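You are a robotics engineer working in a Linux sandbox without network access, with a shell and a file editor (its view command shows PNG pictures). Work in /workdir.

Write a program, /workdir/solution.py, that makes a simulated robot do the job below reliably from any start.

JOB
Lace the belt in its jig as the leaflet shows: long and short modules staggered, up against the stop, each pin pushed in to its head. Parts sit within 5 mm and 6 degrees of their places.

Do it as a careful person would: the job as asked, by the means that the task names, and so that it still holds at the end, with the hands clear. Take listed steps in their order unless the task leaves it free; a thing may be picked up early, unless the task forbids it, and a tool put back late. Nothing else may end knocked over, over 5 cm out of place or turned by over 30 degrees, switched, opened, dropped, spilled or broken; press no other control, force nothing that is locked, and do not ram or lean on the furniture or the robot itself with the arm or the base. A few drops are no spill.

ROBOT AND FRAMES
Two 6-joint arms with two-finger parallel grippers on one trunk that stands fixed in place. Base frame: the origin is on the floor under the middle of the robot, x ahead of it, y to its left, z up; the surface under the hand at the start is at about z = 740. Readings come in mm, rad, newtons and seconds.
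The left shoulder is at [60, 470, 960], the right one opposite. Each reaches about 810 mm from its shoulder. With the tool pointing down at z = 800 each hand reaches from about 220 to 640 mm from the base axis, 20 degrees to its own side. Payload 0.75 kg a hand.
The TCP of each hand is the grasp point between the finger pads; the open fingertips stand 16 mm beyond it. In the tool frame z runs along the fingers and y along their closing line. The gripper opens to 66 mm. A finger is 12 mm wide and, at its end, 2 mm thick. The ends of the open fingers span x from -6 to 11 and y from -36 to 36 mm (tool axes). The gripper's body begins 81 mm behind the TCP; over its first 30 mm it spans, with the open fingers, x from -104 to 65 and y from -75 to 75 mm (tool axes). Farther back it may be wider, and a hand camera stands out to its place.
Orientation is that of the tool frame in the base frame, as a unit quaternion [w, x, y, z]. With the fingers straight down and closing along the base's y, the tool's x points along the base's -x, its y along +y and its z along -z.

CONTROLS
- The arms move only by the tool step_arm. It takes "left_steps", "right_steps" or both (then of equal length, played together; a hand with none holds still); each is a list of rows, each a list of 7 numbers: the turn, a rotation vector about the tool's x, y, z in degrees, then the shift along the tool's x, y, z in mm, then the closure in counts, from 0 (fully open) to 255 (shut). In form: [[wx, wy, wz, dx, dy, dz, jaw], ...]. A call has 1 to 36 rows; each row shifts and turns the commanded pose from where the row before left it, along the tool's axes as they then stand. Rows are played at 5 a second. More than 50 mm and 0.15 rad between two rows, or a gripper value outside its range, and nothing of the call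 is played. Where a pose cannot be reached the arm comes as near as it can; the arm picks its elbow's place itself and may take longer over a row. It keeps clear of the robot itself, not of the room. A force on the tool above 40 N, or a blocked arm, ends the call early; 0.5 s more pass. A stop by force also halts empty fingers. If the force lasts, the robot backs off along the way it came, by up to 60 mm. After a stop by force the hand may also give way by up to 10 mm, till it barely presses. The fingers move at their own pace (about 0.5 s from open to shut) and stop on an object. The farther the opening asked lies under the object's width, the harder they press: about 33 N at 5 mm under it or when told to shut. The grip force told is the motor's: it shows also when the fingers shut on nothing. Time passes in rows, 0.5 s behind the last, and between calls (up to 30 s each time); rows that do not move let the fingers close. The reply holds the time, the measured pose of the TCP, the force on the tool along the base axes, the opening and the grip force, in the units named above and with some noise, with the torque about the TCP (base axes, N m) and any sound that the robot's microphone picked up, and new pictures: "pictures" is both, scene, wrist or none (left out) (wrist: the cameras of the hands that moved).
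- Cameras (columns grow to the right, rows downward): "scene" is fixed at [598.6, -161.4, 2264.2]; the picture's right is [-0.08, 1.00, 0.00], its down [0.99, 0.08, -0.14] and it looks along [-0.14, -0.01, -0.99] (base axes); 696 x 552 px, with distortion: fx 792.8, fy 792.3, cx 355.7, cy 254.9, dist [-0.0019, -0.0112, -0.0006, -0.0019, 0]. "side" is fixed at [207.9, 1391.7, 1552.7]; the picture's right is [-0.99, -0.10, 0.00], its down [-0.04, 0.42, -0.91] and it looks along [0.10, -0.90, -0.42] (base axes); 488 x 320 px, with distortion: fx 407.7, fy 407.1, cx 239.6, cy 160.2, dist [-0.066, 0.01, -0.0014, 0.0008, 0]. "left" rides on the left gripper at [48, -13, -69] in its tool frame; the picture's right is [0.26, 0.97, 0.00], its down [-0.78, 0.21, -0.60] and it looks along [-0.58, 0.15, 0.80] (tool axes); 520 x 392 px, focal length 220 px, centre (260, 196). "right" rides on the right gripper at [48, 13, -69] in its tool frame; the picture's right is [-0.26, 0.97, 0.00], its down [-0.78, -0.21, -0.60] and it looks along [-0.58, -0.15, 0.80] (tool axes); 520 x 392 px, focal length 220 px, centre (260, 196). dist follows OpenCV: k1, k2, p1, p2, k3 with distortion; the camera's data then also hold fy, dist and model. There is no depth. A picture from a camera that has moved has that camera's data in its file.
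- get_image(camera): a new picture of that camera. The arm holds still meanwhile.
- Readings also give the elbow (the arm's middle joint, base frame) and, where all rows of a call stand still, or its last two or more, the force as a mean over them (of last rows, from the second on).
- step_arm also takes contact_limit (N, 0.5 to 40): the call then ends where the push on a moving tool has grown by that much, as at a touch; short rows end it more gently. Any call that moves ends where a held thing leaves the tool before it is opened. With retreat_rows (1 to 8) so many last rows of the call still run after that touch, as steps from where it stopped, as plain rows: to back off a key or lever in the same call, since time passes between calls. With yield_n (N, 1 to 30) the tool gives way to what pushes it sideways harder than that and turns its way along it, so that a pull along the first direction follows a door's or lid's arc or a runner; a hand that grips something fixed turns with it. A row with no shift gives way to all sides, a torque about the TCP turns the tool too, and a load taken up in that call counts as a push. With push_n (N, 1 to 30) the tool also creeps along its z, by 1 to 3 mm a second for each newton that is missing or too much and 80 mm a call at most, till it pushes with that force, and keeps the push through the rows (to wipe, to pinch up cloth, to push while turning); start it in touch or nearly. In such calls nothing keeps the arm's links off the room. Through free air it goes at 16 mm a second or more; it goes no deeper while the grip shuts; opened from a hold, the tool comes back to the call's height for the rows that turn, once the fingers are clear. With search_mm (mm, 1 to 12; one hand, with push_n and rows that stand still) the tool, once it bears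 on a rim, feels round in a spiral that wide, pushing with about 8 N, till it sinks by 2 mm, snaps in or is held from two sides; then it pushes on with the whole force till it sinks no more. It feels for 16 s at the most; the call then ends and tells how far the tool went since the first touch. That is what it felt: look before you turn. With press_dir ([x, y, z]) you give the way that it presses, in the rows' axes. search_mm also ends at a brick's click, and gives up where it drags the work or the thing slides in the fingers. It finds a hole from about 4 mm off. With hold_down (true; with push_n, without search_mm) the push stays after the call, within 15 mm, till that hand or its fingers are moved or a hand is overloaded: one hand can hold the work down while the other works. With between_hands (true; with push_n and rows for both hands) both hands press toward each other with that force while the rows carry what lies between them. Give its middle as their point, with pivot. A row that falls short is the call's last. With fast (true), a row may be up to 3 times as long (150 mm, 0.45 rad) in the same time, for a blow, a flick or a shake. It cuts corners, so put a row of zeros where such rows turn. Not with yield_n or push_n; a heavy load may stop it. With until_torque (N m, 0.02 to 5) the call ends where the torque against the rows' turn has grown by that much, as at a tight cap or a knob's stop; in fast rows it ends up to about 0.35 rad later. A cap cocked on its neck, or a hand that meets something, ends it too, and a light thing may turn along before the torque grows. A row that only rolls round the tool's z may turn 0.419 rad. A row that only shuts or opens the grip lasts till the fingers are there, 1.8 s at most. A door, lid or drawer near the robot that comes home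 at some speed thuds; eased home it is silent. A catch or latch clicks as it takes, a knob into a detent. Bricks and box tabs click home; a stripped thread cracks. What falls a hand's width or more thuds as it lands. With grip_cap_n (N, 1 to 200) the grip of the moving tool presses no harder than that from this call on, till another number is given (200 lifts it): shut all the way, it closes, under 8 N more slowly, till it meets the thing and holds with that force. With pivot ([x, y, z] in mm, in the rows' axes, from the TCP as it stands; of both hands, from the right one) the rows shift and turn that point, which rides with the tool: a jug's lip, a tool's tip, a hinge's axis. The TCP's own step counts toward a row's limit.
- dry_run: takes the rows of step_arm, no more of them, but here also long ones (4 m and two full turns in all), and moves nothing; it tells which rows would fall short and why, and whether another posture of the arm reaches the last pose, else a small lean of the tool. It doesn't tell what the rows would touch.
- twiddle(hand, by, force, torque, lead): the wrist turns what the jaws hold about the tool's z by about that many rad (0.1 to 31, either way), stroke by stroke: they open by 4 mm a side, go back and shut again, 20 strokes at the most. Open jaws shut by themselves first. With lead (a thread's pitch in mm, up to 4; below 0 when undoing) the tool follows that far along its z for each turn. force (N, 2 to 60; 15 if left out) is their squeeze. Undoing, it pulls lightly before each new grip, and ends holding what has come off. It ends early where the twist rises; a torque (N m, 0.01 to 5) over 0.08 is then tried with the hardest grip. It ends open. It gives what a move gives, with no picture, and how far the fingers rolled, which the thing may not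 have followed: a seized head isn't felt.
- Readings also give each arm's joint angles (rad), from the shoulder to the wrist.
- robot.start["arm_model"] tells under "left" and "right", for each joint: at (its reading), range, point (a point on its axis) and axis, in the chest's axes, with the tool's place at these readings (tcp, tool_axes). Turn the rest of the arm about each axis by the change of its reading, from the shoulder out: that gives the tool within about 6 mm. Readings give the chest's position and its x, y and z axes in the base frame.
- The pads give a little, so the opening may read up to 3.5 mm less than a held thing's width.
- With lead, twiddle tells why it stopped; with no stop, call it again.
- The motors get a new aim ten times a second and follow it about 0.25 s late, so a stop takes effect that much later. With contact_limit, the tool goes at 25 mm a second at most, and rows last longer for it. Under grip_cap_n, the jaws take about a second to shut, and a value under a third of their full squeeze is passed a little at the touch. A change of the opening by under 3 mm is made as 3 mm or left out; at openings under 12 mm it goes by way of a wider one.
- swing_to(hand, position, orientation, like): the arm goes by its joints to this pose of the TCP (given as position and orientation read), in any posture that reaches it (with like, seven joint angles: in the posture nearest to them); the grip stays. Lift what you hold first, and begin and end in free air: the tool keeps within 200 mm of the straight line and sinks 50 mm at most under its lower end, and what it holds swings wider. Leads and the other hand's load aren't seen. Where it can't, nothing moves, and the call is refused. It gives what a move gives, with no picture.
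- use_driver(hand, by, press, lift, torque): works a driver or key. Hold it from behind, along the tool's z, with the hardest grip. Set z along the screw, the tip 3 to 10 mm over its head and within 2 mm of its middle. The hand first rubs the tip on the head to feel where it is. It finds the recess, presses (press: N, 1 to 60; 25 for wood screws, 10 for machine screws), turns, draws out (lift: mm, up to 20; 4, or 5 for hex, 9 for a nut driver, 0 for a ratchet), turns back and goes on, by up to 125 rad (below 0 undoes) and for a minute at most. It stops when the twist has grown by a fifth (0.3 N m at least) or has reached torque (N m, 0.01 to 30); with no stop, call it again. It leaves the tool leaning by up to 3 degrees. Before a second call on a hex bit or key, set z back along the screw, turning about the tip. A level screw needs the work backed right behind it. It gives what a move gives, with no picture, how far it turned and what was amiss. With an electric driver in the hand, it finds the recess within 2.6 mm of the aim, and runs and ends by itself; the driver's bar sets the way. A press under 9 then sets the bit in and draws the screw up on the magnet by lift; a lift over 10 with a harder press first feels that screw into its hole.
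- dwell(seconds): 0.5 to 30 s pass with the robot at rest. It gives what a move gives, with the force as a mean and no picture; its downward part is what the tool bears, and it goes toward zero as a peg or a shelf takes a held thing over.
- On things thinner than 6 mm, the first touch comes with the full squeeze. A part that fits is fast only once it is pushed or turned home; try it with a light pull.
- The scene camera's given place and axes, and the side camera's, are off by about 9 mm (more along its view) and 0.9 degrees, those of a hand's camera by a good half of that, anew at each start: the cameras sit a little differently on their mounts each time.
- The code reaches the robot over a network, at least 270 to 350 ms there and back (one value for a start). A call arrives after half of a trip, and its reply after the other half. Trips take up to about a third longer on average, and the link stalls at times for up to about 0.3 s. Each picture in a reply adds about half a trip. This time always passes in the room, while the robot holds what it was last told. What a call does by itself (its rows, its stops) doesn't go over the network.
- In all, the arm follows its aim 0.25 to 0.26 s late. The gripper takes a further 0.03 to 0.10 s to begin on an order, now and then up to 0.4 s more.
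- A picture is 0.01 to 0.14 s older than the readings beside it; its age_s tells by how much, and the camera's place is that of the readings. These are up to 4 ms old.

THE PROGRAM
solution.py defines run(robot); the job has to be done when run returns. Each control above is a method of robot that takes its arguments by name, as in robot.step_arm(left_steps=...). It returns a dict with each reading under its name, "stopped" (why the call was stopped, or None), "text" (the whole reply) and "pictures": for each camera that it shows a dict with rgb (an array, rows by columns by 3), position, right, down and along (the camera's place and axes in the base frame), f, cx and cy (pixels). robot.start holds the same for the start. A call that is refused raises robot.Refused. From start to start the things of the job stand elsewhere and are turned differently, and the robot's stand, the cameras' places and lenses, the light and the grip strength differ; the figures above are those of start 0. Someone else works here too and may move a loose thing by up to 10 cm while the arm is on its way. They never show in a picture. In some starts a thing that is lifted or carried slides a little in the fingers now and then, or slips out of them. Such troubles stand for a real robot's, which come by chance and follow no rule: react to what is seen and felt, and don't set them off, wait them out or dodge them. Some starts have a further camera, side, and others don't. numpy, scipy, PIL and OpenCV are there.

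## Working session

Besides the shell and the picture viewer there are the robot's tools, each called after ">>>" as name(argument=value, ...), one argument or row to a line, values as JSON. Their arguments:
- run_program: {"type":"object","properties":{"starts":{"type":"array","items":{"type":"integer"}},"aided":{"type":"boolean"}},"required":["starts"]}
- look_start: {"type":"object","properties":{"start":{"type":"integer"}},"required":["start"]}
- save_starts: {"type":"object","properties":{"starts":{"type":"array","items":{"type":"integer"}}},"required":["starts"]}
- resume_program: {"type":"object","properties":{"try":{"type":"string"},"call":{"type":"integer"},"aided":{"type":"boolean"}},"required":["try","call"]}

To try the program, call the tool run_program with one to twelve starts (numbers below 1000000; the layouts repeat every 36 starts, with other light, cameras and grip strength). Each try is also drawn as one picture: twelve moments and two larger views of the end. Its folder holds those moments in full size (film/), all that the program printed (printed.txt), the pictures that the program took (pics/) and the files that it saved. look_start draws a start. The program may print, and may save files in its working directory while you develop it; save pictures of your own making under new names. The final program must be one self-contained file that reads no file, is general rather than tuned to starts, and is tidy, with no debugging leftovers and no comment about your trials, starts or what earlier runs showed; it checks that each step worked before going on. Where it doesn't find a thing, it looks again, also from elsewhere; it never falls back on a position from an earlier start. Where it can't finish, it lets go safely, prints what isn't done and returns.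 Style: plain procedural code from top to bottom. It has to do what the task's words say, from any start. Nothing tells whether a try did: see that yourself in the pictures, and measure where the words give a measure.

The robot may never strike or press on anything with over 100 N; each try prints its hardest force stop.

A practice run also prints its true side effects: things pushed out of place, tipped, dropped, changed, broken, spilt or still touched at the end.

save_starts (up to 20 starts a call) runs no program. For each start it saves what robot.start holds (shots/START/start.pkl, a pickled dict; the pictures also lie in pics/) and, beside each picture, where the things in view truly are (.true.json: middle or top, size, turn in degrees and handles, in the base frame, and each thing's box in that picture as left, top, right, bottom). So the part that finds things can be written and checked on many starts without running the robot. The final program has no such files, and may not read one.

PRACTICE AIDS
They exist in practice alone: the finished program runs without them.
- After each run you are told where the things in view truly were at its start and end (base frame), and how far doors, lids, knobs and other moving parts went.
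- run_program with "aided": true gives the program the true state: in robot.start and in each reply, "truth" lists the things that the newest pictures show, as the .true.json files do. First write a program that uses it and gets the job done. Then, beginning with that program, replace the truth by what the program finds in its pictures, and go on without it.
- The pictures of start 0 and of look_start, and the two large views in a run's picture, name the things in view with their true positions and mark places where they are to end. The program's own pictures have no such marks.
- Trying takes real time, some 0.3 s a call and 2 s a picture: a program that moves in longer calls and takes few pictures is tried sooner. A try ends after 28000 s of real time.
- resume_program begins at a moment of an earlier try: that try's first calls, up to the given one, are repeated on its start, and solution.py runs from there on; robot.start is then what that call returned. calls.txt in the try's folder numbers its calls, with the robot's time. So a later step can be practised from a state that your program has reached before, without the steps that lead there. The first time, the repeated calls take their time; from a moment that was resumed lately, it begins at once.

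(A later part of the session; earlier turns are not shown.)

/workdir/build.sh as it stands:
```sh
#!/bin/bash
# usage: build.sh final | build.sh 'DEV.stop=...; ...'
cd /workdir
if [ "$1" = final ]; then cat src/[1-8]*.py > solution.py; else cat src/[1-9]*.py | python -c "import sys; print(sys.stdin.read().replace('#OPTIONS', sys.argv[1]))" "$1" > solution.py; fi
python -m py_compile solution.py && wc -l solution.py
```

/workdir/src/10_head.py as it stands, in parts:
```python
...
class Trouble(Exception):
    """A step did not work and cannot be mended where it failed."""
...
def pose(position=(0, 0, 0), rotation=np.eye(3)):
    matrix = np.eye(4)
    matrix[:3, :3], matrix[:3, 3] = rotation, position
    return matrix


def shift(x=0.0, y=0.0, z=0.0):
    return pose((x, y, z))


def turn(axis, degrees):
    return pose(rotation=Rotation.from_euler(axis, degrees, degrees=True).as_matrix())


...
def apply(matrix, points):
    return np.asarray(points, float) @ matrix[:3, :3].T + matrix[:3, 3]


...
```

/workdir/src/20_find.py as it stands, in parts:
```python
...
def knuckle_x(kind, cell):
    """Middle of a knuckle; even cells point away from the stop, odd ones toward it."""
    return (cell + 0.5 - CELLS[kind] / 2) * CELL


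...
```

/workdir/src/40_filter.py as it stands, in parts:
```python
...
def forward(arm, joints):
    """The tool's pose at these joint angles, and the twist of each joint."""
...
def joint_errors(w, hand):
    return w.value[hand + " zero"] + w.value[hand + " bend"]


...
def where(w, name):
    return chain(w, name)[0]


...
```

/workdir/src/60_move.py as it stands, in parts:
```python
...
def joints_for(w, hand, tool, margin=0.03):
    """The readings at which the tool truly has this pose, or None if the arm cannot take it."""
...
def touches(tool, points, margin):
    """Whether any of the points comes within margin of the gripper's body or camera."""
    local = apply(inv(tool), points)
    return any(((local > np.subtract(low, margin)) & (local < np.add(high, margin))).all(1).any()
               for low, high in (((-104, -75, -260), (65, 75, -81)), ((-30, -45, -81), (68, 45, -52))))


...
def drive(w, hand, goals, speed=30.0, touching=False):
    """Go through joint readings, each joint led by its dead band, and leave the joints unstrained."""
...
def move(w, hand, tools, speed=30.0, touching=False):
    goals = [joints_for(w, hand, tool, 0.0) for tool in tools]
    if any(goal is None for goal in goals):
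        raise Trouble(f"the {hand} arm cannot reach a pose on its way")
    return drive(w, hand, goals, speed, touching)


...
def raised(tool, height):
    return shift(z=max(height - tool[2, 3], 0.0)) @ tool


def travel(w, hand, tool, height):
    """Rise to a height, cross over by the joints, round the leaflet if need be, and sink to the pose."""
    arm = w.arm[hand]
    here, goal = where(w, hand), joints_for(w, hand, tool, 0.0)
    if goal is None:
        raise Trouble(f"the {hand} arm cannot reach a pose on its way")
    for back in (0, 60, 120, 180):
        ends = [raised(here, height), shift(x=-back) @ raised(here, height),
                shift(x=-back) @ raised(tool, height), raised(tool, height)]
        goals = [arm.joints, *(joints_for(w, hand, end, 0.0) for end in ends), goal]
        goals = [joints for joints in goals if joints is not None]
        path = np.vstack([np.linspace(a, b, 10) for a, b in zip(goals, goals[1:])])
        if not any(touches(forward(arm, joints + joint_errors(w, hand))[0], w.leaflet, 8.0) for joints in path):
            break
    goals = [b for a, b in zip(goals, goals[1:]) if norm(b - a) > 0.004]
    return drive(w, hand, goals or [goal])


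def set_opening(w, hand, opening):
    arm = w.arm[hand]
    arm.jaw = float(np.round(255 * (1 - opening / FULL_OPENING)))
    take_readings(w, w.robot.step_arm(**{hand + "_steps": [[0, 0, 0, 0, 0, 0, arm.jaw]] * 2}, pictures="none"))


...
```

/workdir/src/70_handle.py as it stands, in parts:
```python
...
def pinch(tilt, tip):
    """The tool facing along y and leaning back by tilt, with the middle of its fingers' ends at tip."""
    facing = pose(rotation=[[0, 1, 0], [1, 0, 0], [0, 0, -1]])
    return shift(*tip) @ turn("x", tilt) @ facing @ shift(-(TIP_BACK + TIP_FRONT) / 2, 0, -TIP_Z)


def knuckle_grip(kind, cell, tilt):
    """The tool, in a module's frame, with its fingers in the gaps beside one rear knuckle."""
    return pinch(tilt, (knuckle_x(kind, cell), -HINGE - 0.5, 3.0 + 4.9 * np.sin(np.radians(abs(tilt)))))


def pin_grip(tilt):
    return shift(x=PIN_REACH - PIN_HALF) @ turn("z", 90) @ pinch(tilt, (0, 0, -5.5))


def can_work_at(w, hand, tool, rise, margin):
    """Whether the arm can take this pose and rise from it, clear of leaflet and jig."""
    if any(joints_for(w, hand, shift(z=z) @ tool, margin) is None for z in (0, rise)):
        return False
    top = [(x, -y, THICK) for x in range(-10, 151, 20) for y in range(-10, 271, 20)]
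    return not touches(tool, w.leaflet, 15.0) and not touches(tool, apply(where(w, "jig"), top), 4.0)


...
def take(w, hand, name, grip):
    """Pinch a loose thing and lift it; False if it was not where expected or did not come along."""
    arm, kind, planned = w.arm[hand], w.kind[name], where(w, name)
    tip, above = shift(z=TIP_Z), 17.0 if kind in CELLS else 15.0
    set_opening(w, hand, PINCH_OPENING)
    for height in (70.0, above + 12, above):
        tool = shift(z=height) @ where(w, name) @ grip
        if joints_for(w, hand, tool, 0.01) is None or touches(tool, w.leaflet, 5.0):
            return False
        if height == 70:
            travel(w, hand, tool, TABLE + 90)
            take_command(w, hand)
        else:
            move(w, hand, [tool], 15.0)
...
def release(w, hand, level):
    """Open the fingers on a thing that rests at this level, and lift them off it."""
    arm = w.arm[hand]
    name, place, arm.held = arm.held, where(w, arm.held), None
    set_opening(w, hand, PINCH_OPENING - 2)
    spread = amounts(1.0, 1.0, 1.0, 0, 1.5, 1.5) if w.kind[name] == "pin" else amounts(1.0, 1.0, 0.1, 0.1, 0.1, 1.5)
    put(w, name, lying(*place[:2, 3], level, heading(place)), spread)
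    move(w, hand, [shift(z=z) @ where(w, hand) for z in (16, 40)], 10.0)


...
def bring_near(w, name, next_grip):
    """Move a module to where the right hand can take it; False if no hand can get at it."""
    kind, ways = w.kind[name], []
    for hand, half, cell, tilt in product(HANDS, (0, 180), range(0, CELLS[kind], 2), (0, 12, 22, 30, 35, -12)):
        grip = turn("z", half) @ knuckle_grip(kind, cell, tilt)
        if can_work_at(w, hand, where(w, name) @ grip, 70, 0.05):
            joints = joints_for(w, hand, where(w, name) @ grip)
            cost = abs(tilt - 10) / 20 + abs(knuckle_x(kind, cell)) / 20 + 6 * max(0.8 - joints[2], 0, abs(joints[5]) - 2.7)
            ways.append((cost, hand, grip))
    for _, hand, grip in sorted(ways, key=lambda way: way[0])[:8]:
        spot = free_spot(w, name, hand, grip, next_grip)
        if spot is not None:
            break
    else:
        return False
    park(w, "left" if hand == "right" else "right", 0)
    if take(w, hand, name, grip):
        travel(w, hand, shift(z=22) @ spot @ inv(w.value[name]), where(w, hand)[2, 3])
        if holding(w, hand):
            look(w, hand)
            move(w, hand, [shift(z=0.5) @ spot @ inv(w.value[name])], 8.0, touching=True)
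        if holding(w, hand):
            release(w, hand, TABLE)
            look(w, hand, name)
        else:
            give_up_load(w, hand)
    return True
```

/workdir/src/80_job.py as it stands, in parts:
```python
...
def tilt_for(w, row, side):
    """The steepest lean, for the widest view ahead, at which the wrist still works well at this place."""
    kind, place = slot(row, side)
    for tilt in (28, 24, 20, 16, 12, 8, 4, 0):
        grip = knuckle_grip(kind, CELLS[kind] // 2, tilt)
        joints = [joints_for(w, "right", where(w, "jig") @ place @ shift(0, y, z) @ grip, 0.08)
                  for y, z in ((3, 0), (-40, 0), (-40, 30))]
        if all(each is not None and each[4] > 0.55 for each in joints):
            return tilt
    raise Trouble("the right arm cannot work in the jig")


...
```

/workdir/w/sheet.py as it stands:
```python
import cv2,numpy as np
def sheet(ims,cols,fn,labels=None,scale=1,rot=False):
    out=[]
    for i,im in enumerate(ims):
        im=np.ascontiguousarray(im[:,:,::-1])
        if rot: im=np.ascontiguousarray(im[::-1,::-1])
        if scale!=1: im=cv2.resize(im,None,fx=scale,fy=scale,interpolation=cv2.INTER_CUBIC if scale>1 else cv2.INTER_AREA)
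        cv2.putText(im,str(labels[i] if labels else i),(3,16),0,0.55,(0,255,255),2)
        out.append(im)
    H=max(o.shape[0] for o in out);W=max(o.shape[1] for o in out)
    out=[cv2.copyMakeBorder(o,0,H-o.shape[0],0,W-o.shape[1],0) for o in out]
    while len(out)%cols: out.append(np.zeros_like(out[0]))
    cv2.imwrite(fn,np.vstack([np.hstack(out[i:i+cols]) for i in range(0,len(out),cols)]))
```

```bash
cd /workdir; python - <<'E'
s=open('src/70_handle.py').read()
s=s.replace('''def pin_grip(tilt):''','''def across_grip(x, tilt):
    """The tool, in a module's frame, with its fingers outside the ends of two opposite knuckles."""
    lean = np.radians(tilt)
    return shift(x=x) @ turn("z", -90) @ pinch(tilt, (0, 4.9 * np.cos(lean) * (tilt > 15), 2.0 + 4.9 * np.sin(lean)))


def pin_grip(tilt):''')
s=s.replace('''    set_opening(w, hand, PINCH_OPENING)
    for height''','''    set_opening(w, hand, FULL_OPENING if kind in CELLS and abs(grip[1, 1]) > 0.7 else PINCH_OPENING)
    for height''')
s=s.replace("set_opening(w, hand, PINCH_OPENING - 2)","set_opening(w, hand, min(arm.opening + 9, FULL_OPENING))")
s=s.replace('''    set_opening(w, hand, PINCH_OPENING)
    move(w, hand, [raised''','''    set_opening(w, hand, np.clip(arm.opening + 9, PINCH_OPENING, FULL_OPENING))
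    move(w, hand, [raised''')
a=s.index('    kind, ways = w.kind[name], []');b=s.index('    for _, hand, grip in sorted')
s=s[:a]+'''    kind, ways = w.kind[name], []
    tilts = (10, 0, 20, 28, 35)
    grips = [(abs(tilt - 10) / 20 + abs(knuckle_x(kind, cell)) / 20, knuckle_grip(kind, cell, tilt))
             for cell in range(0, CELLS[kind], 2) for tilt in tilts]
    grips += [(abs(tilt - 10) / 20 + 1 - x / 20, across_grip(x, tilt)) for x in (0, -CELL) for tilt in tilts]
    for hand, half, (cost, grip) in product(HANDS, (0, 180), grips):
        tool = where(w, name) @ turn("z", half) @ grip
        if can_work_at(w, hand, tool, 70, 0.05):
            joints = joints_for(w, hand, tool)
            strain = max(0.8 - joints[2], 0.5 - joints[4], abs(joints[5]) - 2.7, 0)
            ways.append((cost + 6 * strain, hand, turn("z", half) @ grip))
'''+s[b:]
open('src/70_handle.py','w').write(s)
s=open('src/60_move.py').read()
a=s.index('def travel');b=s.index('def set_opening')
s=s[:a]+'''def lowest(w, hand, joints):
    """Height of the lowest of the fingertips and the corners of what they hold."""
    arm, points = w.arm[hand], [(0, 0, TIP_Z)]
    if arm.held:
        x, y = (PIN_HALF, 0) if w.kind[arm.held] == "pin" else (CELLS[w.kind[arm.held]] * CELL / 2, HINGE + RADIUS)
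        points += list(apply(w.value[arm.held], list(product((-x, x), (-y, y), (0,)))))
    return apply(forward(arm, joints + joint_errors(w, hand))[0], points)[:, 2].min()


def crossing(w, hand, start, end):
    """Joint readings on the way between two postures, lifted at the shoulder where the hand would dip."""
    floor, way = min(lowest(w, hand, start), lowest(w, hand, end)), []
    for joints in np.linspace(start, end, 2 + int(np.abs(end - start).max() / 0.4))[1:]:
        radius = norm(forward(w.arm[hand], joints)[0][:2, 3] - w.arm[hand].shoulder[:2])
        way.append(joints - np.eye(6)[1] * max(floor - lowest(w, hand, joints), 0) / radius)
    return way


def travel(w, hand, tool, height):
    """Rise to a height, cross over by the joints, round the leaflet if need be, and sink to the pose."""
    arm = w.arm[hand]
    here, goal = where(w, hand), joints_for(w, hand, tool, 0.0)
    if goal is None:
        raise Trouble(f"the {hand} arm cannot reach a pose on its way")
    for back in (0, 60, 120, 180):
        ends = [raised(here, height), shift(x=-back) @ raised(here, height),
                shift(x=-back) @ raised(tool, height), raised(tool, height)]
        stops = [joints for joints in (arm.joints, *(joints_for(w, hand, end, 0.0) for end in ends), goal)
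                 if joints is not None]
        path = np.vstack([np.linspace(a, b, 10) for a, b in zip(stops, stops[1:])])
        if not any(touches(forward(arm, joints + joint_errors(w, hand))[0], w.leaflet, 8.0) for joints in path):
            break
    goals = [joints for a, b in zip(stops, stops[1:]) if norm(b - a) > 0.004 for joints in crossing(w, hand, a, b)]
    return drive(w, hand, goals or [goal])


'''+s[b:]
open('src/60_move.py','w').write(s)
s=open('src/80_job.py').read()
s=s.replace('"""The steepest lean, for the widest view ahead, at which the wrist still works well at this place."""','"""A lean of the tool at which the arm works well at this place in the belt."""')
s=s.replace("(28, 24, 20, 16, 12, 8, 4, 0)","(10, 14, 6, 18, 2, 24, 30)").replace("grip, 0.08)","grip, 0.07)").replace("each is not None and each[4] > 0.55","each is not None")
open('src/80_job.py','w').write(s)
E
./build.sh 'DEV.stop=("lay",2,0);DEV.verbose=2'
```

```text
1483 solution.py
```

>>> run_program(
  starts=[0],
  aided=true,
)

```text
start 0: the program ran to its end; ended at 932 s after 472 calls; force stops 0; side effects: none; picture: runs/009_start0/film.png
truly, at the start (base frame, mm): long belt module middle [292.0, 177.0, 747.0], turned -100.0 degrees; short belt module middle [278.0, 17.0, 747.0], turned -76.0 degrees; long belt module middle [254.0, -96.0, 747.0], turned 103.0 degrees; short belt module middle [416.0, 138.0, 747.0], turned -148.0 degrees; hinge pin middle [299.0, -652.0, 759.0], turned -97.0 degrees; long belt module middle [377.0, 36.0, 747.0], turned -85.0 degrees; short belt module middle [342.0, -60.0, 747.0], turned -89.0 degrees; hinge pin middle [336.0, -656.0, 759.0], turned -97.0 degrees; long belt module middle [536.0, 189.0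, 747.0], turned -103.0 degrees; short belt module middle [501.0, 40.0, 747.0], turned -103.0 degrees; hinge pin middle [374.0, -660.0, 759.0], turned -97.0 degrees; long belt module middle [470.0, -79.0, 747.0], turned -170.0 degrees; short belt module middle [588.0, -22.0, 747.0], turned -98.0 degrees; hinge pin middle [412.0, -665.0, 759.0], turned -97.0 degrees
truly, at the end (base frame, mm): long belt module middle [292.0, 177.0, 747.0], turned -100.0 degrees; short belt module middle [278.0, 17.0, 747.0], turned -76.0 degrees; long belt module middle [504.0, -249.0, 765.0], turned 90.0 degrees; short belt module middle [416.0, 138.0, 747.0], turned -148.0 degrees; hinge pin middle [299.0, -652.0, 759.0], turned -97.0 degrees; long belt module middle [377.0, 36.0, 747.0], turned -85.0 degrees; short belt module middle [499.0, -325.0, 765.0], turned 90.0 degrees; hinge pin middle [336.0, -656.0, 759.0], turned -97.0 degrees; long belt module middle [536.0, 189.0, 747.0], turned -103.0 degrees; short belt module middle [501.0, 40.0, 747.0], turned -103.0 degrees; hinge pin middle [374.0, -660.0, 759.0], turned -97.0 degrees; long belt module middle [470.0, -79.0, 747.0], turned -170.0 degrees; short belt module middle [588.0, -22.0, 747.0], turned -98.0 degrees; hinge pin middle [412.0, -665.0, 759.0], turned -97.0 degrees; pin rest middle [355.0, -655.0, 750.0], turned -97.0 degrees; belt leaflet middle [733.0, -330.0, 873.0], turned -102.0 degrees
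.82
  look 127 c453 r slide_in short 5 in jig [125.6 -29.    0.7   1.3   0.1   0.3] hand [20.2 -6.1 25.4] o=10.4 | s5=100 jig=60 l5=96
    drive c454 way [ -5.7  17.5 -43.1  17.7  46.7 -16.6] miss [ 3.6 -4.7  7.1  3.8  5.9 -0.1] F [-1.6, -1.0, 0.5]
  look 128 c455 r slide_in short 5 in jig [124.4 -27.9   1.4  -0.4  -0.    0. ] hand [20.2 -6.1 25.3] o=10.4 | s5=89 jig=71 l5=92
    drive c456 way [  4.1 -14.4  29.4  -8.  -21.6  12.5] miss [-3.5  6.6 -6.1  3.4 -3.3 -4.4] F [2.0, 0.5, 1.9]
    drive c457 way [ 0.   0.   0.  -1.8 -5.3 -0.7] miss [-0.2 -0.2  0.8  3.6  0.6 -4.6] F [-0.4, 0.4, -0.1]
    settle 1 calls worst 0.91
  look 129 c458 r slide_in short 5 in jig [125.2 -30.6   0.5   0.2   0.2   0.2] hand [20.2 -6.1 25.4] o=10.4 | s5=89 jig=60 l5=94
    drive c459 way [ -4.8  14.3 -32.2   0.5  22.7  -3.1] miss [ 5.1 -6.8  8.3 -2.7  5.1  3.2] F [-3.0, -0.3, 0.0]
  look 130 c460 r slide_in short 5 in jig [124.7 -27.6   1.5  -0.3  -0.2   0.2] hand [20.2 -6.1 25.3] o=10.4 | s5=89 jig=76 l5=92
    drive c461 way [  3.3 -14.   28.9  -2.5 -20.6  10.2] miss [ 0.8  4.7 -1.3 -7.9 -7.3  7.9] F [2.6, 1.0, 1.4]
    drive c462 way [ 0.   0.   0.  -6.4 -7.7  5.3] miss [ 0.2  0.  -0.4 -2.   1.7  4.3] F [0.0, -0.3, -1.0]
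    drive c463 way [ 0.   0.   0.   1.5 -0.9 -3.5] miss [ 1.6  0.  -0.6 -4.7  2.6  6.5] F [0.0, 0.4, -0.7]
    settle 2 calls worst 0.37
  look 131 c464 r slide_in short 5 in jig [125.1 -30.3   0.7   0.7  -0.3  -0.4] hand [20.2 -6.1 25.4] o=10.4 | s5=100 jig=55 l5=95
    drive c465 way [-11.3  14.8 -34.4  24.1  26.3 -37.4] miss [ 5.6 -4.6  7.  -3.1  7.7  4.7] F [-1.4, -1.0, -0.3]
  look 132 c466 r slide_in short 5 in jig [124.6 -27.9   1.1  -0.4  -0.3   0.4] hand [20.2 -6.1 25.3] o=10.4 | s5=89 jig=77 l5=92
    drive c467 way [  2.5 -15.5  30.4  -1.6 -23.3  11.7] miss [-1.4  8.2 -8.2 -2.1 -2.6 -0.7] F [2.0, 0.0, 1.0]
  GIVE UP right opening 10.4
    drive c468 way [-0.  -4.6 -0.4  0.8  4.9 -1. ] miss [ 0.2  2.9  1.2  2.   4.7  1.6] F [0.5, -0.3, -0.4]
    drive c470 way [  -0.  -111.3  -23.1   16.1  133.8  -20.6] miss [ 0.6 12.   5.5  0.2 -0.8  6. ] F [0.6, -1.2, -1.1]
Not done: a short module does not go into row 1.
    drive c471 way [-0.   4.2  5.4 -0.  -9.5 -0. ] miss [ 0.3 -1.1 -0.6  6.1  1.2  1.3] F [-1.3, 0.5, -0.5]
    drive c472 way [-47.1 -62.3  49.   11.   33.1 391.5] miss [ 6.8 -6.3  1.8  4.5  0.4 -3.1] F [0.8, 0.5, -0.5]
END calls 472 pics 132 real 428s cpu 46s laid 1 laced 0 zero [-38.6   0.   -2.4  32.6  27.8  65.2] [ 0.  0.  0.  0.  0.  0.]
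```

```bash
cd /workdir; head -150 runs/009_start0/printed.txt | cut -c1-200
```

```text
    drive c4 way [  -0.    81.8  166.3   -0.  -248.1   -0. ] miss [ 3.4 -2.9  2.1  0.2  2.5  6.7] F [-0.3, -1.2, -0.5]
    drive c6 way [  -0.    51.5  216.5    0.  -268.    -0. ] miss [ 4.9 -1.4 -0.6 -0.1  1.2 -0.8] F [0.5, -1.1, -0.7]
  survey ('long', 'short', 'pin') {'long 1': [444.0, -120.0], 'long 2': [266.0, 135.0], 'long 3': [351.0, -6.0], 'long 4': [227.0, -137.0], 'long 5': [509.0, 145.0], 'short 1': [315.0, -101.0], 'short
    drive c9 way [397.7  52.6 -49.6  15.1  29.2  78.7] miss [ 2.  -3.8  4.2 -0.1 -0.6  4.1] F [-1.9, 0.2, -0.7]
  look 1 c10 r get_bearings  o=66.0 | jig=99
    drive c11 way [ -0.   33.1  22.5   9.2 -54.5 -14.5] miss [-1.1  0.2  4.7 -4.8  1.8  5.7] F [-0.1, 0.3, -0.4]
  look 2 c12 r get_bearings  o=66.0 | jig=98
== lay (0, 0) call 16 t=0 cpu=18
  take right long 4 [ 251.4 -109.5  740. ] 103
    drive c18 way [ 126.2  101.4 -120.1  -19.6   71.5 -307.3] miss [-0.5  3.4  3.4  1.4 -8.1 -1.9] F [0.4, 0.8, -0.1]
  spot long 4 True
  look 3 c20 r take long 4 at [253.3 -99.8 740. ] 102.3 o=19.5 | jig!43 l4=92 s1=100 s2=83 l1=92
    drive c21 way [-12.1  97.5 -22.1   1.3 -72.3 -13.9] miss [ -2.4   7.7 -12.5   3.6   0.3  -4.5] F [1.1, 1.2, -0.4]
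    settle 0 calls worst 1.97
  look 4 c22 r take long 4 at [ 255.4 -100.2  740. ] 102.0 o=19.5 | l4=97 s1=100 s2=78 jig=63 l1=89
    drive c23 way [  2.   16.2  13.8  -2.7 -25.7   1.2] miss [-1.7 -0.8  1.8 -0.8  0.9  2.6] F [-1.2, -0.6, 0.4]
    settle 0 calls worst 0.95
  look 5 c24 r take long 4 at [ 255.7 -100.6  740. ] 101.9 o=19.5 | l4=98 s1=98 s2=73 jig=68 l1=88
    settle 0 calls worst 0.92
    drive c25 way [  2.   36.9   0.    4.4 -38.6  -9. ] miss [-2.1  2.8 -1.4 -1.2 -0.6  5.5] F [-0.1, -0.4, -1.4]
    settle 0 calls worst 0.86
  look 6 c26 r take  o=19.5 | l4=98 s1=100 jig=50 l1=82
  look 7 c28 r take long 4 in jig [-103.6 -276.9  -18.2    0.     0.  -166.9] hand [21.5 -6.3 22.1] o=10.7 | l4=98 s1=97 jig!41 l3!14 l1=66
    drive c29 way [  0.  -68.6  -9.4  -6.5  77.3  12.9] miss [ 0.7  3.7  5.4  2.5 -2.9 -3. ] F [-0.4, -0.5, -1.1]
  look 8 c30 r take long 4 in jig [-100.9 -280.9   26.7    0.8   -0.7 -166.7] hand [21.4 -6.3 22.1] o=10.7 | l4=90 s1=100 s2=80 jig=50 l1=89
    drive c32 way [ -58.6  -10.1   35.9  -36.4  -51.2 -399.2] miss [ 0.3 -5.6  0.2  5.3  1.2 -2. ] F [-0.1, 1.1, -1.1]
  look 9 c33 r slide_in long 4 in jig [ 55.6 -59.3  29.6  -0.3   0.1  -0.1] hand [21.5 -6.3 22.2] o=10.7 | l4=98 jig=94 l1=100
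    drive c34 way [-23.3  58.8 -88.8  11.9  27.  -35.3] miss [ 0.4  0.6 -0.1 -0.7  3.4  5.2] F [1.0, 0.8, -0.5]
  look 10 c35 r slide_in long 4 in jig [ 53.2 -36.3   2.2  -0.3  -0.1  -0.2] hand [21.4 -6.3 22.2] o=10.7 | l4=98 jig=70 l1=98 s1!0
    drive c36 way [  0.   16.  -25.2  -2.7   1.9  -1.3] miss [-0.7 -1.6  2.9  4.6  4.  -5.1] F [-0.5, 0.0, -0.9]
    drive c37 way [ 0.   0.   0.  -3.2 -8.2  2.9] miss [-0.4  0.6 -1.  -8.6  3.   3.4] F [-1.3, -0.8, 0.5]
    drive c38 way [ 0.   0.   0.   9.8 -2.1 -4.8] miss [-1.9 -0.  -0.2  5.2  3.  -2.3] F [-0.6, 0.1, -0.5]
    drive c39 way [ 0.   0.   0.   1.1 -3.3 -5. ] miss [-0.2  0.1 -0.8 -4.6 -1.1  5.7] F [-0.7, -1.2, -0.1]
    drive c40 way [ 0.   0.   0.   5.8  2.7 -7. ] miss [ 0.1 -0.5  1.2 -2.6  2.9  2.2] F [-0.1, -0.1, -0.3]
    drive c41 way [ 0.   0.   0.   2.  -4.7 -1.7] miss [-0.1  0.2 -0.4 -0.3  2.9 -1.4] F [-0.5, -0.7, 0.2]
    settle 6 calls worst 1.09
  look 11 c42 r slide_in long 4 in jig [ 50.1 -30.3   1.3  -0.    0.1   0.1] hand [21.4 -6.3 22.2] o=10.7 | l4=98 jig=52 l1=100 s1!1
    drive c43 way [ -5.5  13.9 -26.9  -0.6  13.2  -4.4] miss [ 2.6 -3.8  8.   1.2  2.2 -5.6] F [-1.0, -1.8, 0.2]
  look 12 c44 r slide_in long 4 in jig [ 50.4 -28.    0.4  -0.5  -0.2   0.3] hand [21.4 -6.3 22.2] o=10.7 | l4=98 jig=59 l1=100 s1!0
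    drive c45 way [  8.3 -15.5  28.3  -9.6 -20.9  22.4] miss [-4.4  5.5 -4.6 -2.4 -8.1 -4.6] F [2.3, 0.8, 1.2]
    drive c46 way [ 0.   0.   0.   2.6 -1.6 -0.4] miss [-0.6  0.2 -0.4  0.2  1.5 -4.9] F [-0.4, -1.7, 0.8]
    settle 1 calls worst 0.63
  look 13 c47 r slide_in long 4 in jig [ 50.1 -31.3   0.3   0.3   0.2  -0. ] hand [21.4 -6.2 22.2] o=10.7 | l4=100 jig=60 l1=94 s1!0
    drive c48 way [ -7.9  15.2 -35.7   6.4  24.9 -15.8] miss [ 3.1 -5.  11.   4.6  3.2 -2.6] F [-2.9, -1.0, 0.4]
  look 14 c49 r slide_in long 4 in jig [ 50.5 -27.9   0.4  -0.5  -0.1   0.1] hand [21.4 -6.2 22.2] o=10.7 | l4=97 jig=57 l1=100 s1!0
    drive c50 way [  8.8 -15.3  27.8 -10.9 -19.6  20.3] miss [-3.8  8.8 -8.8 -7.9 -7.2 -1.1] F [2.9, 0.4, 1.6]
    drive c51 way [ 0.  -3.3  0.   9.5  6.7 -4.4] miss [ 0.   2.9  0.5 -8.7 -2.8  4.2] F [-0.1, -0.1, 0.0]
    drive c52 way [ 0.  -3.1  0.   8.3  1.9 -3.8] miss [ 0.9  2.7  0.1 -9.   0.6  3.4] F [-1.3, 0.3, -0.6]
    drive c53 way [ 0.   0.  -7.3  8.7 11.2 -2.1] miss [ 0.2 -0.3  4.5  4.  -0.1 -0.6] F [-2.4, -0.9, -0.3]
    drive c54 way [ 0.   0.   0.  -7.6 -9.   3.8] miss [-2.2 -0.6  1.1 -3.  -8.6 -4.3] F [1.7, -1.4, -0.8]
    drive c55 way [ 0.   0.   0.   9.9  6.2 -3.8] miss [-1.9  0.5 -0.3  4.3 -0.4 -3.1] F [0.0, 0.6, -0.7]
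    drive c56 way [ 0.   0.   0.   1.6 -0.4 -3.7] miss [-0.  -0.3  0.8 -1.6 -1.5  1.7] F [0.9, -0.3, -0.8]
    settle 6 calls worst 0.77
  look 15 c57 r slide_in long 4 in jig [ 50.3 -29.2   0.8   0.1   0.3  -0. ] hand [21.4 -6.1 22.2] o=10.7 | l4=99 jig=61 l1=100 s1!0
    drive c58 way [ 0.   0.   0.   4.4  0.8 -6. ] miss [-2.1 -0.2  0.1  5.8  1.6 -4.6] F [0.5, -0.1, 0.5]
    drive c59 way [ 0.   0.   0.   1.2 -2.3 -3.5] miss [-0.2 -0.  -0.5  1.1  5.6  3. ] F [-1.7, -0.3, -0.3]
    drive c60 way [ 0.   0.   0.  -0.  -4.5 -4.1] miss [-1.9 -0.1 -0.8  4.   0.9 -5.8] F [-0.3, -2.0, -0.4]
    settle 3 calls worst 0.98
  look 16 c61 r slide_in long 4 in jig [ 50.4 -29.4   0.8  -0.2   0.6   0.2] hand [21.5 -6.1 22.2] o=10.7 | l4=98 jig=59 l1=100 s1!0
    drive c62 way [ 0.   0.   0.   3.8 -0.1 -3.4] miss [-0.1 -0.1 -0.2 -3.9  0.1  3.3] F [-0.5, -1.6, -1.5]
    drive c63 way [ 0.   0.   0.   4.4  0.4 -3.9] miss [-1.8 -0.6 -0.   7.7  6.4 -6.3] F [-0.4, -1.5, 0.4]
    drive c64 way [ 0.   0.   0.  -1.1 -5.9 -1.2] miss [-0.6  0.  -0.2 -4.5  0.1 -0.4] F [0.4, -0.7, -0.9]
    drive c65 way [ 0.   0.   0.   6.4 -0.1 -1.9] miss [-0.  -0.2  0.4 -5.9 -0.5  2.6] F [0.3, -1.7, 0.2]
    drive c66 way [ 0.   0.   0.   5.8  0.  -2.6] miss [-0.1  0.2  0.1 -5.9 -0.8  2.6] F [0.6, -2.6, -0.5]
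    drive c67 way [ 0.   0.   0.   6.1  0.2 -2.9] miss [-1.9 -0.2  0.2  2.6  0.9 -3.8] F [0.1, -1.7, 1.0]
    settle 6 calls worst 2.11
  look 17 c68 r slide_in long 4 in jig [ 50.4 -30.7   0.7  -0.6   0.9   0. ] hand [21.5 -6.  22.2] o=10.7 | l4=98 jig=60 l1=89 s1!0
    drive c69 way [  2.7  13.8 -27.3 -29.4  14.   22.7] miss [ 2.4 -4.8  9.   3.5  5.4  0.8] F [-4.4, -1.1, 0.0]
  look 18 c70 r slide_in long 4 in jig [ 50.5 -27.8   0.8  -0.5  -0.2  -0.1] hand [21.4 -6.  22.2] o=10.7 | l4=98 jig=56 l1=100 s1!0
    drive c71 way [  8.1 -14.6  28.   -8.5 -20.5  15.2] miss [ -4.6   9.3 -12.8  -0.9   1.5  -1.1] F [3.1, -0.6, 1.5]
    drive c72 way [  0.    0.   -7.6   9.2  16.8 -10.6] miss [ 1.  -0.4  5.   2.2  0.2  1.8] F [-1.1, -2.8, -1.6]
    drive c73 way [ 0.   0.   0.  -8.5 -9.9  4.4] miss [-1.2  0.6 -1.2  1.  -0.1 -0.9] F [-0.4, -2.1, -0.8]
    settle 2 calls worst 0.78
  look 19 c74 r slide_in long 4 in jig [ 50.4 -28.5   1.1   0.1  -0.1   0. ] hand [21.5 -6.  22.1] o=10.7 | l4=97 jig=58 l1=100 s1!0
    drive c75 way [ 0.   0.   0.   8.1  2.9 -6.2] miss [-0.8 -0.6  1.4  2.2  2.4 -0.7] F [-1.3, -2.2, -0.7]
    drive c76 way [ 0.   0.   0.  -0.1 -4.7 -1.9] miss [-1.3 -0.1 -0.1 -1.1 -0.7 -0.1] F [-1.2, -3.1, -0.6]
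    drive c77 way [ 0.   0.   0.   5.6  0.6 -5. ] miss [ 0.   0.   0.  -5.6 -0.6  5. ] F [-0.4, -1.6, -0.1]
    drive c78 way [ 0.   0.   0.   5.6  0.6 -5. ] miss [ 0.   0.   0.  -5.6 -0.6  5. ] F [0.9, -2.4, -0.9]
    drive c79 way [ 0.   0.   0.   5.6  0.6 -5. ] miss [-0.1 -0.1  0.3 -5.6 -1.3  5. ] F [0.8, -1.5, 0.1]
    drive c80 way [ 0.   0.   0.   5.9  0.8 -5.4] miss [-0.7  0.3 -0.6  2.4  4.8 -1.7] F [0.8, -2.8, -0.3]
    settle 6 calls worst 1.97
  look 20 c81 r slide_in long 4 in jig [ 50.4 -31.4   0.3  -0.6   0.2  -0.2] hand [21.5 -6.  22.1] o=10.7 | l4=98 jig=65 l1=88 s1!0
    drive c82 way [ 0.   0.   0.  -4.9 -7.7 -0.2] miss [-0.9  0.1  0.3 -0.8  1.2 -1. ] F [-0.1, -1.9, -0.7]
    drive c83 way [ 0.   0.   0.   3.5 -2.2 -2.2] miss [-3.1 -0.1  0.1  8.8  1.8 -5.4] F [-0.9, -2.7, -0.3]
    drive c84 way [ 0.   0.  -7.1  5.7 12.9 -9.8] miss [-0.9 -0.8  4.4  4.3 -1.9 -3.3] F [-0.5, -2.5, -0.7]
    drive c85 way [ 0.   0.   0.  -3.2 -6.6  1.3] miss [-0.1 -0.1  0.   2.   5.4 -0.8] F [-0.6, -2.0, -0.7]
    drive c86 way [ 0.   0.   0.  -1.7 -5.4  0.5] miss [-0.4  0.5 -0.9  1.5  5.1 -0.6] F [-1.8, -4.4, -0.2]
    drive c87 way [ 0.   0.   0.  -0.3 -4.1 -0.8] miss [-0.   0.3 -0.9 -1.8  3.6  0.5] F [-1.2, -2.3, -0.1]
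    settle 6 calls worst 1.57
  look 21 c88 r slide_in long 4 in jig [ 50.5 -29.8   1.3  -0.7   0.5   0.2] hand [21.5 -6.  22.2] o=10.7 | l4=98 jig=64 l1=91 s1!0
    drive c89 way [  1.8  11.2 -18.8 -23.3   2.6  21.3] miss [ 2.1 -5.5  7.2  4.7  8.   4.3] F [-7.7, -4.7, 1.6]
  look 22 c90 r slide_in long 4 in jig [ 50.4 -27.6   1.6  -0.2  -0.1  -0.1] hand [21.5 -6.  22. ] o=10.7 | l4=99 jig=59 l1=100 s1!0
    drive c91 way [  7.6 -12.   25.1  -5.8 -16.4  10.9] miss [ -7.3   8.2  -8.5   2.5 -11.7  -2.4] F [2.3, -2.6, 2.2]
    drive c92 way [  0.   -3.4   0.   11.1  10.4 -16.8] miss [-1.   2.4 -0.7 -0.9 -1.5  3.1] F [-0.7, -1.8, -0.3]
    drive c93 way [ 0.   0.  -7.2  6.7 14.5 -8.9] miss [ 0.   0.4  5.1 -2.  -6.7  0.9] F [0.1, -1.6, 1.1]
    drive c94 way [ 0.   0.   0.  -1.6 -5.   1.9] miss [-1.9 -0.8  0.7 -1.8 -5.2  4.3] F [0.5, -2.4, -0.4]
    drive c95 way [  0.    0.    0.    8.1   4.3 -11.5] miss [-0.4 -0.3 -1.2  1.3  6.5  0.9] F [-0.2, -2.3, -1.2]
    drive c96 way [ 0.   0.   0.   1.  -3.4 -3.3] miss [-1.2  0.7 -0.8  1.7  0.7 -1.8] F [-1.1, -1.8, -1.8]
    drive c97 way [ 0.   0.   0.   2.1 -0.5 -2.7] miss [ 0.3  0.1 -0.4 -4.1 -0.2  4.6] F [-1.0, -3.5, -0.3]
    settle 6 calls worst 0.98
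  look 23 c98 r slide_in long 4 in jig [ 50.3 -28.8   1.3  -0.2   0.6   0.2] hand [21.5 -6.  22. ] o=10.7 | l4=100 jig=62 l1=98 s1!0
    drive c99 way [  0.9  12.5 -24.1 -15.4  15.7  13.8] miss [ 0.6 -8.6  8.4  7.7  5.1 -5. ] F [-6.6, -5.5, 1.7]
  look 24 c100 r slide_in long 4 in jig [ 50.4 -27.4   2.7  -0.3   0.1  -0. ] hand [21.6 -6.  21.9] o=10.7 | l4=99 jig=68 l1=100 s1!0
    drive c101 way [  9.4  -9.7  25.9 -11.5 -18.9  19.1] miss [ -8.5   7.5  -8.3   4.1 -12.6  -7.1] F [2.0, -0.3, 0.6]
  GIVE UP right opening 10.7
    drive c102 way [-0.  -2.8 -0.2  0.5  2.9 -0.6] miss [ 0.   2.3 -0.3  1.   0.4  1. ] F [-1.9, -2.4, -0.2]
    drive c104 way [  -0.  -110.6  -23.1   18.4  132.7  -24.3] miss [ 3.7 13.3 -5.8 10.   7.1 -5.8] F [0.0, -0.1, -0.8]
    drive c106 way [-296.4  -74.3   68.2   12.9   27.7  367.5] miss [ 14.6  -1.7 -13.2   7.1  -5.4  -5.4] F [0.4, -2.0, 0.0]
  survey ['long'] {'long 1': [547.0, 174.0], 'long 2': [474.0, -89.0], 'long 3': [305.0, 172.0], 'long 4': [385.0, 28.0], 'long 5': [504.0, -261.0]}
  take right long 5 [ 503.7 -261.4  758. ] 87
    drive c110 way [ 391.3  185.5 -220.8   13.7   71.    89.2] miss [-2.6 -4.2  7.8 -2.4 -1.   5.4] F [-2.5, -1.3, 0.4]
  look 25 c112 r take long 5 at [ 503.8 -261.1  758. ] 87.8 o=19.8 | l5=100 jig=93
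    drive c113 way [ 11.1  56.6  29.8  -0.3 -94.2 -25.4] miss [-0.6 -4.3  8.   0.3 -9.8 -2.2] F [-1.2, -1.5, 0.9]
    settle 0 calls worst 0.33
  look 26 c114 r take long 5 at [ 504.1 -261.   758. ] 87.8 o=19.8 | l5=100 jig=78
    drive c115 way [  0.9  24.8  -3.4  -2.3 -16.6   2.1] miss [-0.6 -0.4  1.3  2.3 -2.1 -2.3] F [-1.3, -0.9, 0.5]
    settle 0 calls worst 0.18
  look 27 c116 r take long 5 at [ 504.2 -261.   758. ] 87.9 o=19.8 | l5=98 jig=74
    settle 0 calls worst 0.41
    drive c117 way [ -0.3  29.9   2.9  -0.1 -28.5  -0.7] miss [ 0.6 -5.4 -2.5 -1.1 11.  -0.4] F [-2.2, -1.9, 7.2]
    drive c118 way [  0.    0.   12.3  -0.  -21.    0.9] miss [ 0.4 -2.3 -7.6 -0.4 15.6  2.3] F [-2.9, -1.4, 10.1]
    drive c119 way [  0.    0.   11.9  -0.4 -20.2  -1.7] miss [ 0.1 -1.1 -9.4  0.1 17.   1.8] F [-5.1, -3.1, 11.8]
    drive c120 way [  0.    0.   11.5  -0.3 -19.3  -1.6] miss [-0.1 -2.8 -6.1  0.3 12.5 -1.5] F [-5.2, -3.4, 13.8]
    drive c121 way [  0.    0.   11.3  -0.1 -18.    1. ] miss [ 0.1 -4.2 -3.3  0.3  9.4 -0.1] F [-7.2, -3.9, 14.0]
    settle 4 calls worst 2.70
    drive c122 way [ -1.1 -47.6 -37.2   0.3  95.5   5.8] miss [  1.8  32.4   7.4  -1.7 -20.7  -0.8] F [0.6, 0.7, -2.3]
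  take FAILED
  take right long 5 [ 504.2 -261.   758. ] 88
    drive c124 way [ -1.4 -24.7 -14.6   1.6  24.9   1.3] miss [  1.9  32.1   1.3   2.9 -24.4   0.3] F [4.1, 1.9, -0.2]
  look 28 c126 r take long 5 at [ 501.5 -261.3  758. ] 87.9 o=19.8 | l5=100 jig=100
    drive c127 way [  1.6  10.7  59.2  -1.3 -69.4  -5.7] miss [  1.3  -1.    4.8  -1.  -13.8  -0.5] F [-0.9, -0.7, 0.4]
    settle 0 calls worst 1.01
  look 29 c128 r take long 5 at [ 501.1 -261.3  758. ] 87.8 o=19.8 | l5=100 jig=72
    drive c129 way [ -1.1  17.9   4.8   0.8 -15.   -2.1] miss [ 0.2  1.1 -0.3 -0.8 -9.1  2.3] F [1.9, 0.2, 0.4]
    drive c130 way [ 0.   0.   0.   0.5  9.1 -1.9] miss [ 1.1  0.1  0.2  1.8  6.3 -3.4] F [-3.1, -0.5, 1.3]
    drive c131 way [ 0.   0.   0.  -4.2 -6.6  4.7] miss [ 0.  -0.1  0.1  2.8 -6.8 -2.6] F [-0.2, 0.2, -0.9]
    settle 2 calls worst 0.99
  look 30 c132 r take long 5 at [ 500.8 -261.3  758. ] 87.8 o=19.8 | l5=100 jig=69
    settle 0 calls worst 0.87
    drive c133 way [ -1.2  26.6   6.9   0.5 -29.4  -2.7] miss [ 0.6 -2.   1.5 -0.8 -5.7  0.8] F [0.4, 0.7, -0.5]
    settle 0 calls worst 0.73
  look 31 c134 r take  o=19.8 | jig=92 l5!98
  look 32 c136 r take long 5 in jig [  51.3  -30.8    0.5   -0.3    0.1 -179.4] hand [21.  -6.5 24. ] o=10.4 | l5=100 jig=92
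    drive c137 way [  0.  -25.7  -7.5  -0.6  33.1   2.6] miss [ 0.2 23.2 -1.7 -0.2  7.7 -5.5] F [0.9, 0.2, -2.1]
  look 33 c138 r take long 5 in jig [  53.6  -37.9   16.8    0.8   -3.1 -179.2] hand [21.  -6.5 23.9] o=10.4 | l5=100 jig=96
    drive c140 way [  14.6  -53.3   95.1  -26.6  -82.  -361.3] miss [-4.8 -3.9 -0.6 -2.7  3.7  6.3] F [-0.1, -0.7, -1.1]
  look 34 c141 r slide_in long 5 in jig [ 57.8 -60.1  30.1   0.2   0.   -0.6] hand [21.1 -6.5 23.9] o=10.4 | l5=98 jig=100 l2=100
    drive c142 way [-22.6  59.6 -90.3  10.2  28.1 -32.9] miss [ 1.2 -3.   2.7  3.6  3.1 -5.3] F [-1.0, -1.8, -0.7]
  look 35 c143 r slide_in long 5 in jig [ 52.3 -37.1   3.3  -0.2  -0.    0.2] hand [21.1 -6.5 23.9] o=10.4 | l5=100 jig=71 l2=98 s1!0
    drive c144 way [  0.   19.4 -25.2 -10.2  -2.2  11.6] miss [-3.3 -0.1  2.2 -1.  -6.6  6. ] F [-0.2, -1.1, -0.3]
```

```bash
cd /workdir; cat > w/show.py <<'E'
import sys,pickle,cv2,numpy as np; sys.path.insert(0,'/workdir/w')
from sheet import sheet
def views(run):
    f=open(f'/workdir/runs/{run}/views.pkl','rb');V={}
    while True:
        try: v=pickle.load(f)
        except EOFError: return V
        v['picture']['rgb']=cv2.imdecode(v['picture']['rgb'],1);V[v['n']]=v
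if __name__=='__main__':
    V=views(sys.argv[1]);ns=[int(a) for a in sys.argv[2].split(',')];sc=float(sys.argv[3]) if len(sys.argv)>3 else 1.5
    crop=[int(a) for a in sys.argv[4].split(',')] if len(sys.argv)>4 else (0,520,0,392);ims=[]
    for n in ns:
        v=V[n];im=cv2.resize(v['picture']['rgb'],None,fx=sc,fy=sc,interpolation=cv2.INTER_CUBIC)
        if 'raw' not in sys.argv:
          for name,ok,U in v['marks']:
            for u in U: cv2.circle(im,(int((u[0]+.5)*sc*16-8),int((u[1]+.5)*sc*16-8)),16,(255,0,0) if ok else (255,0,255),-1,cv2.LINE_AA,4)
        ims.append(im[int(crop[2]*sc):int(crop[3]*sc),int(crop[0]*sc):int(crop[1]*sc)])
    sheet(ims,max(1,min(len(ns),int(1700//ims[0].shape[1]))),'/workdir/w/a.png',labels=ns)
E
python w/show.py 009_start0 5,9,22,27,31,128 1.6
```

```text
(no output)
```

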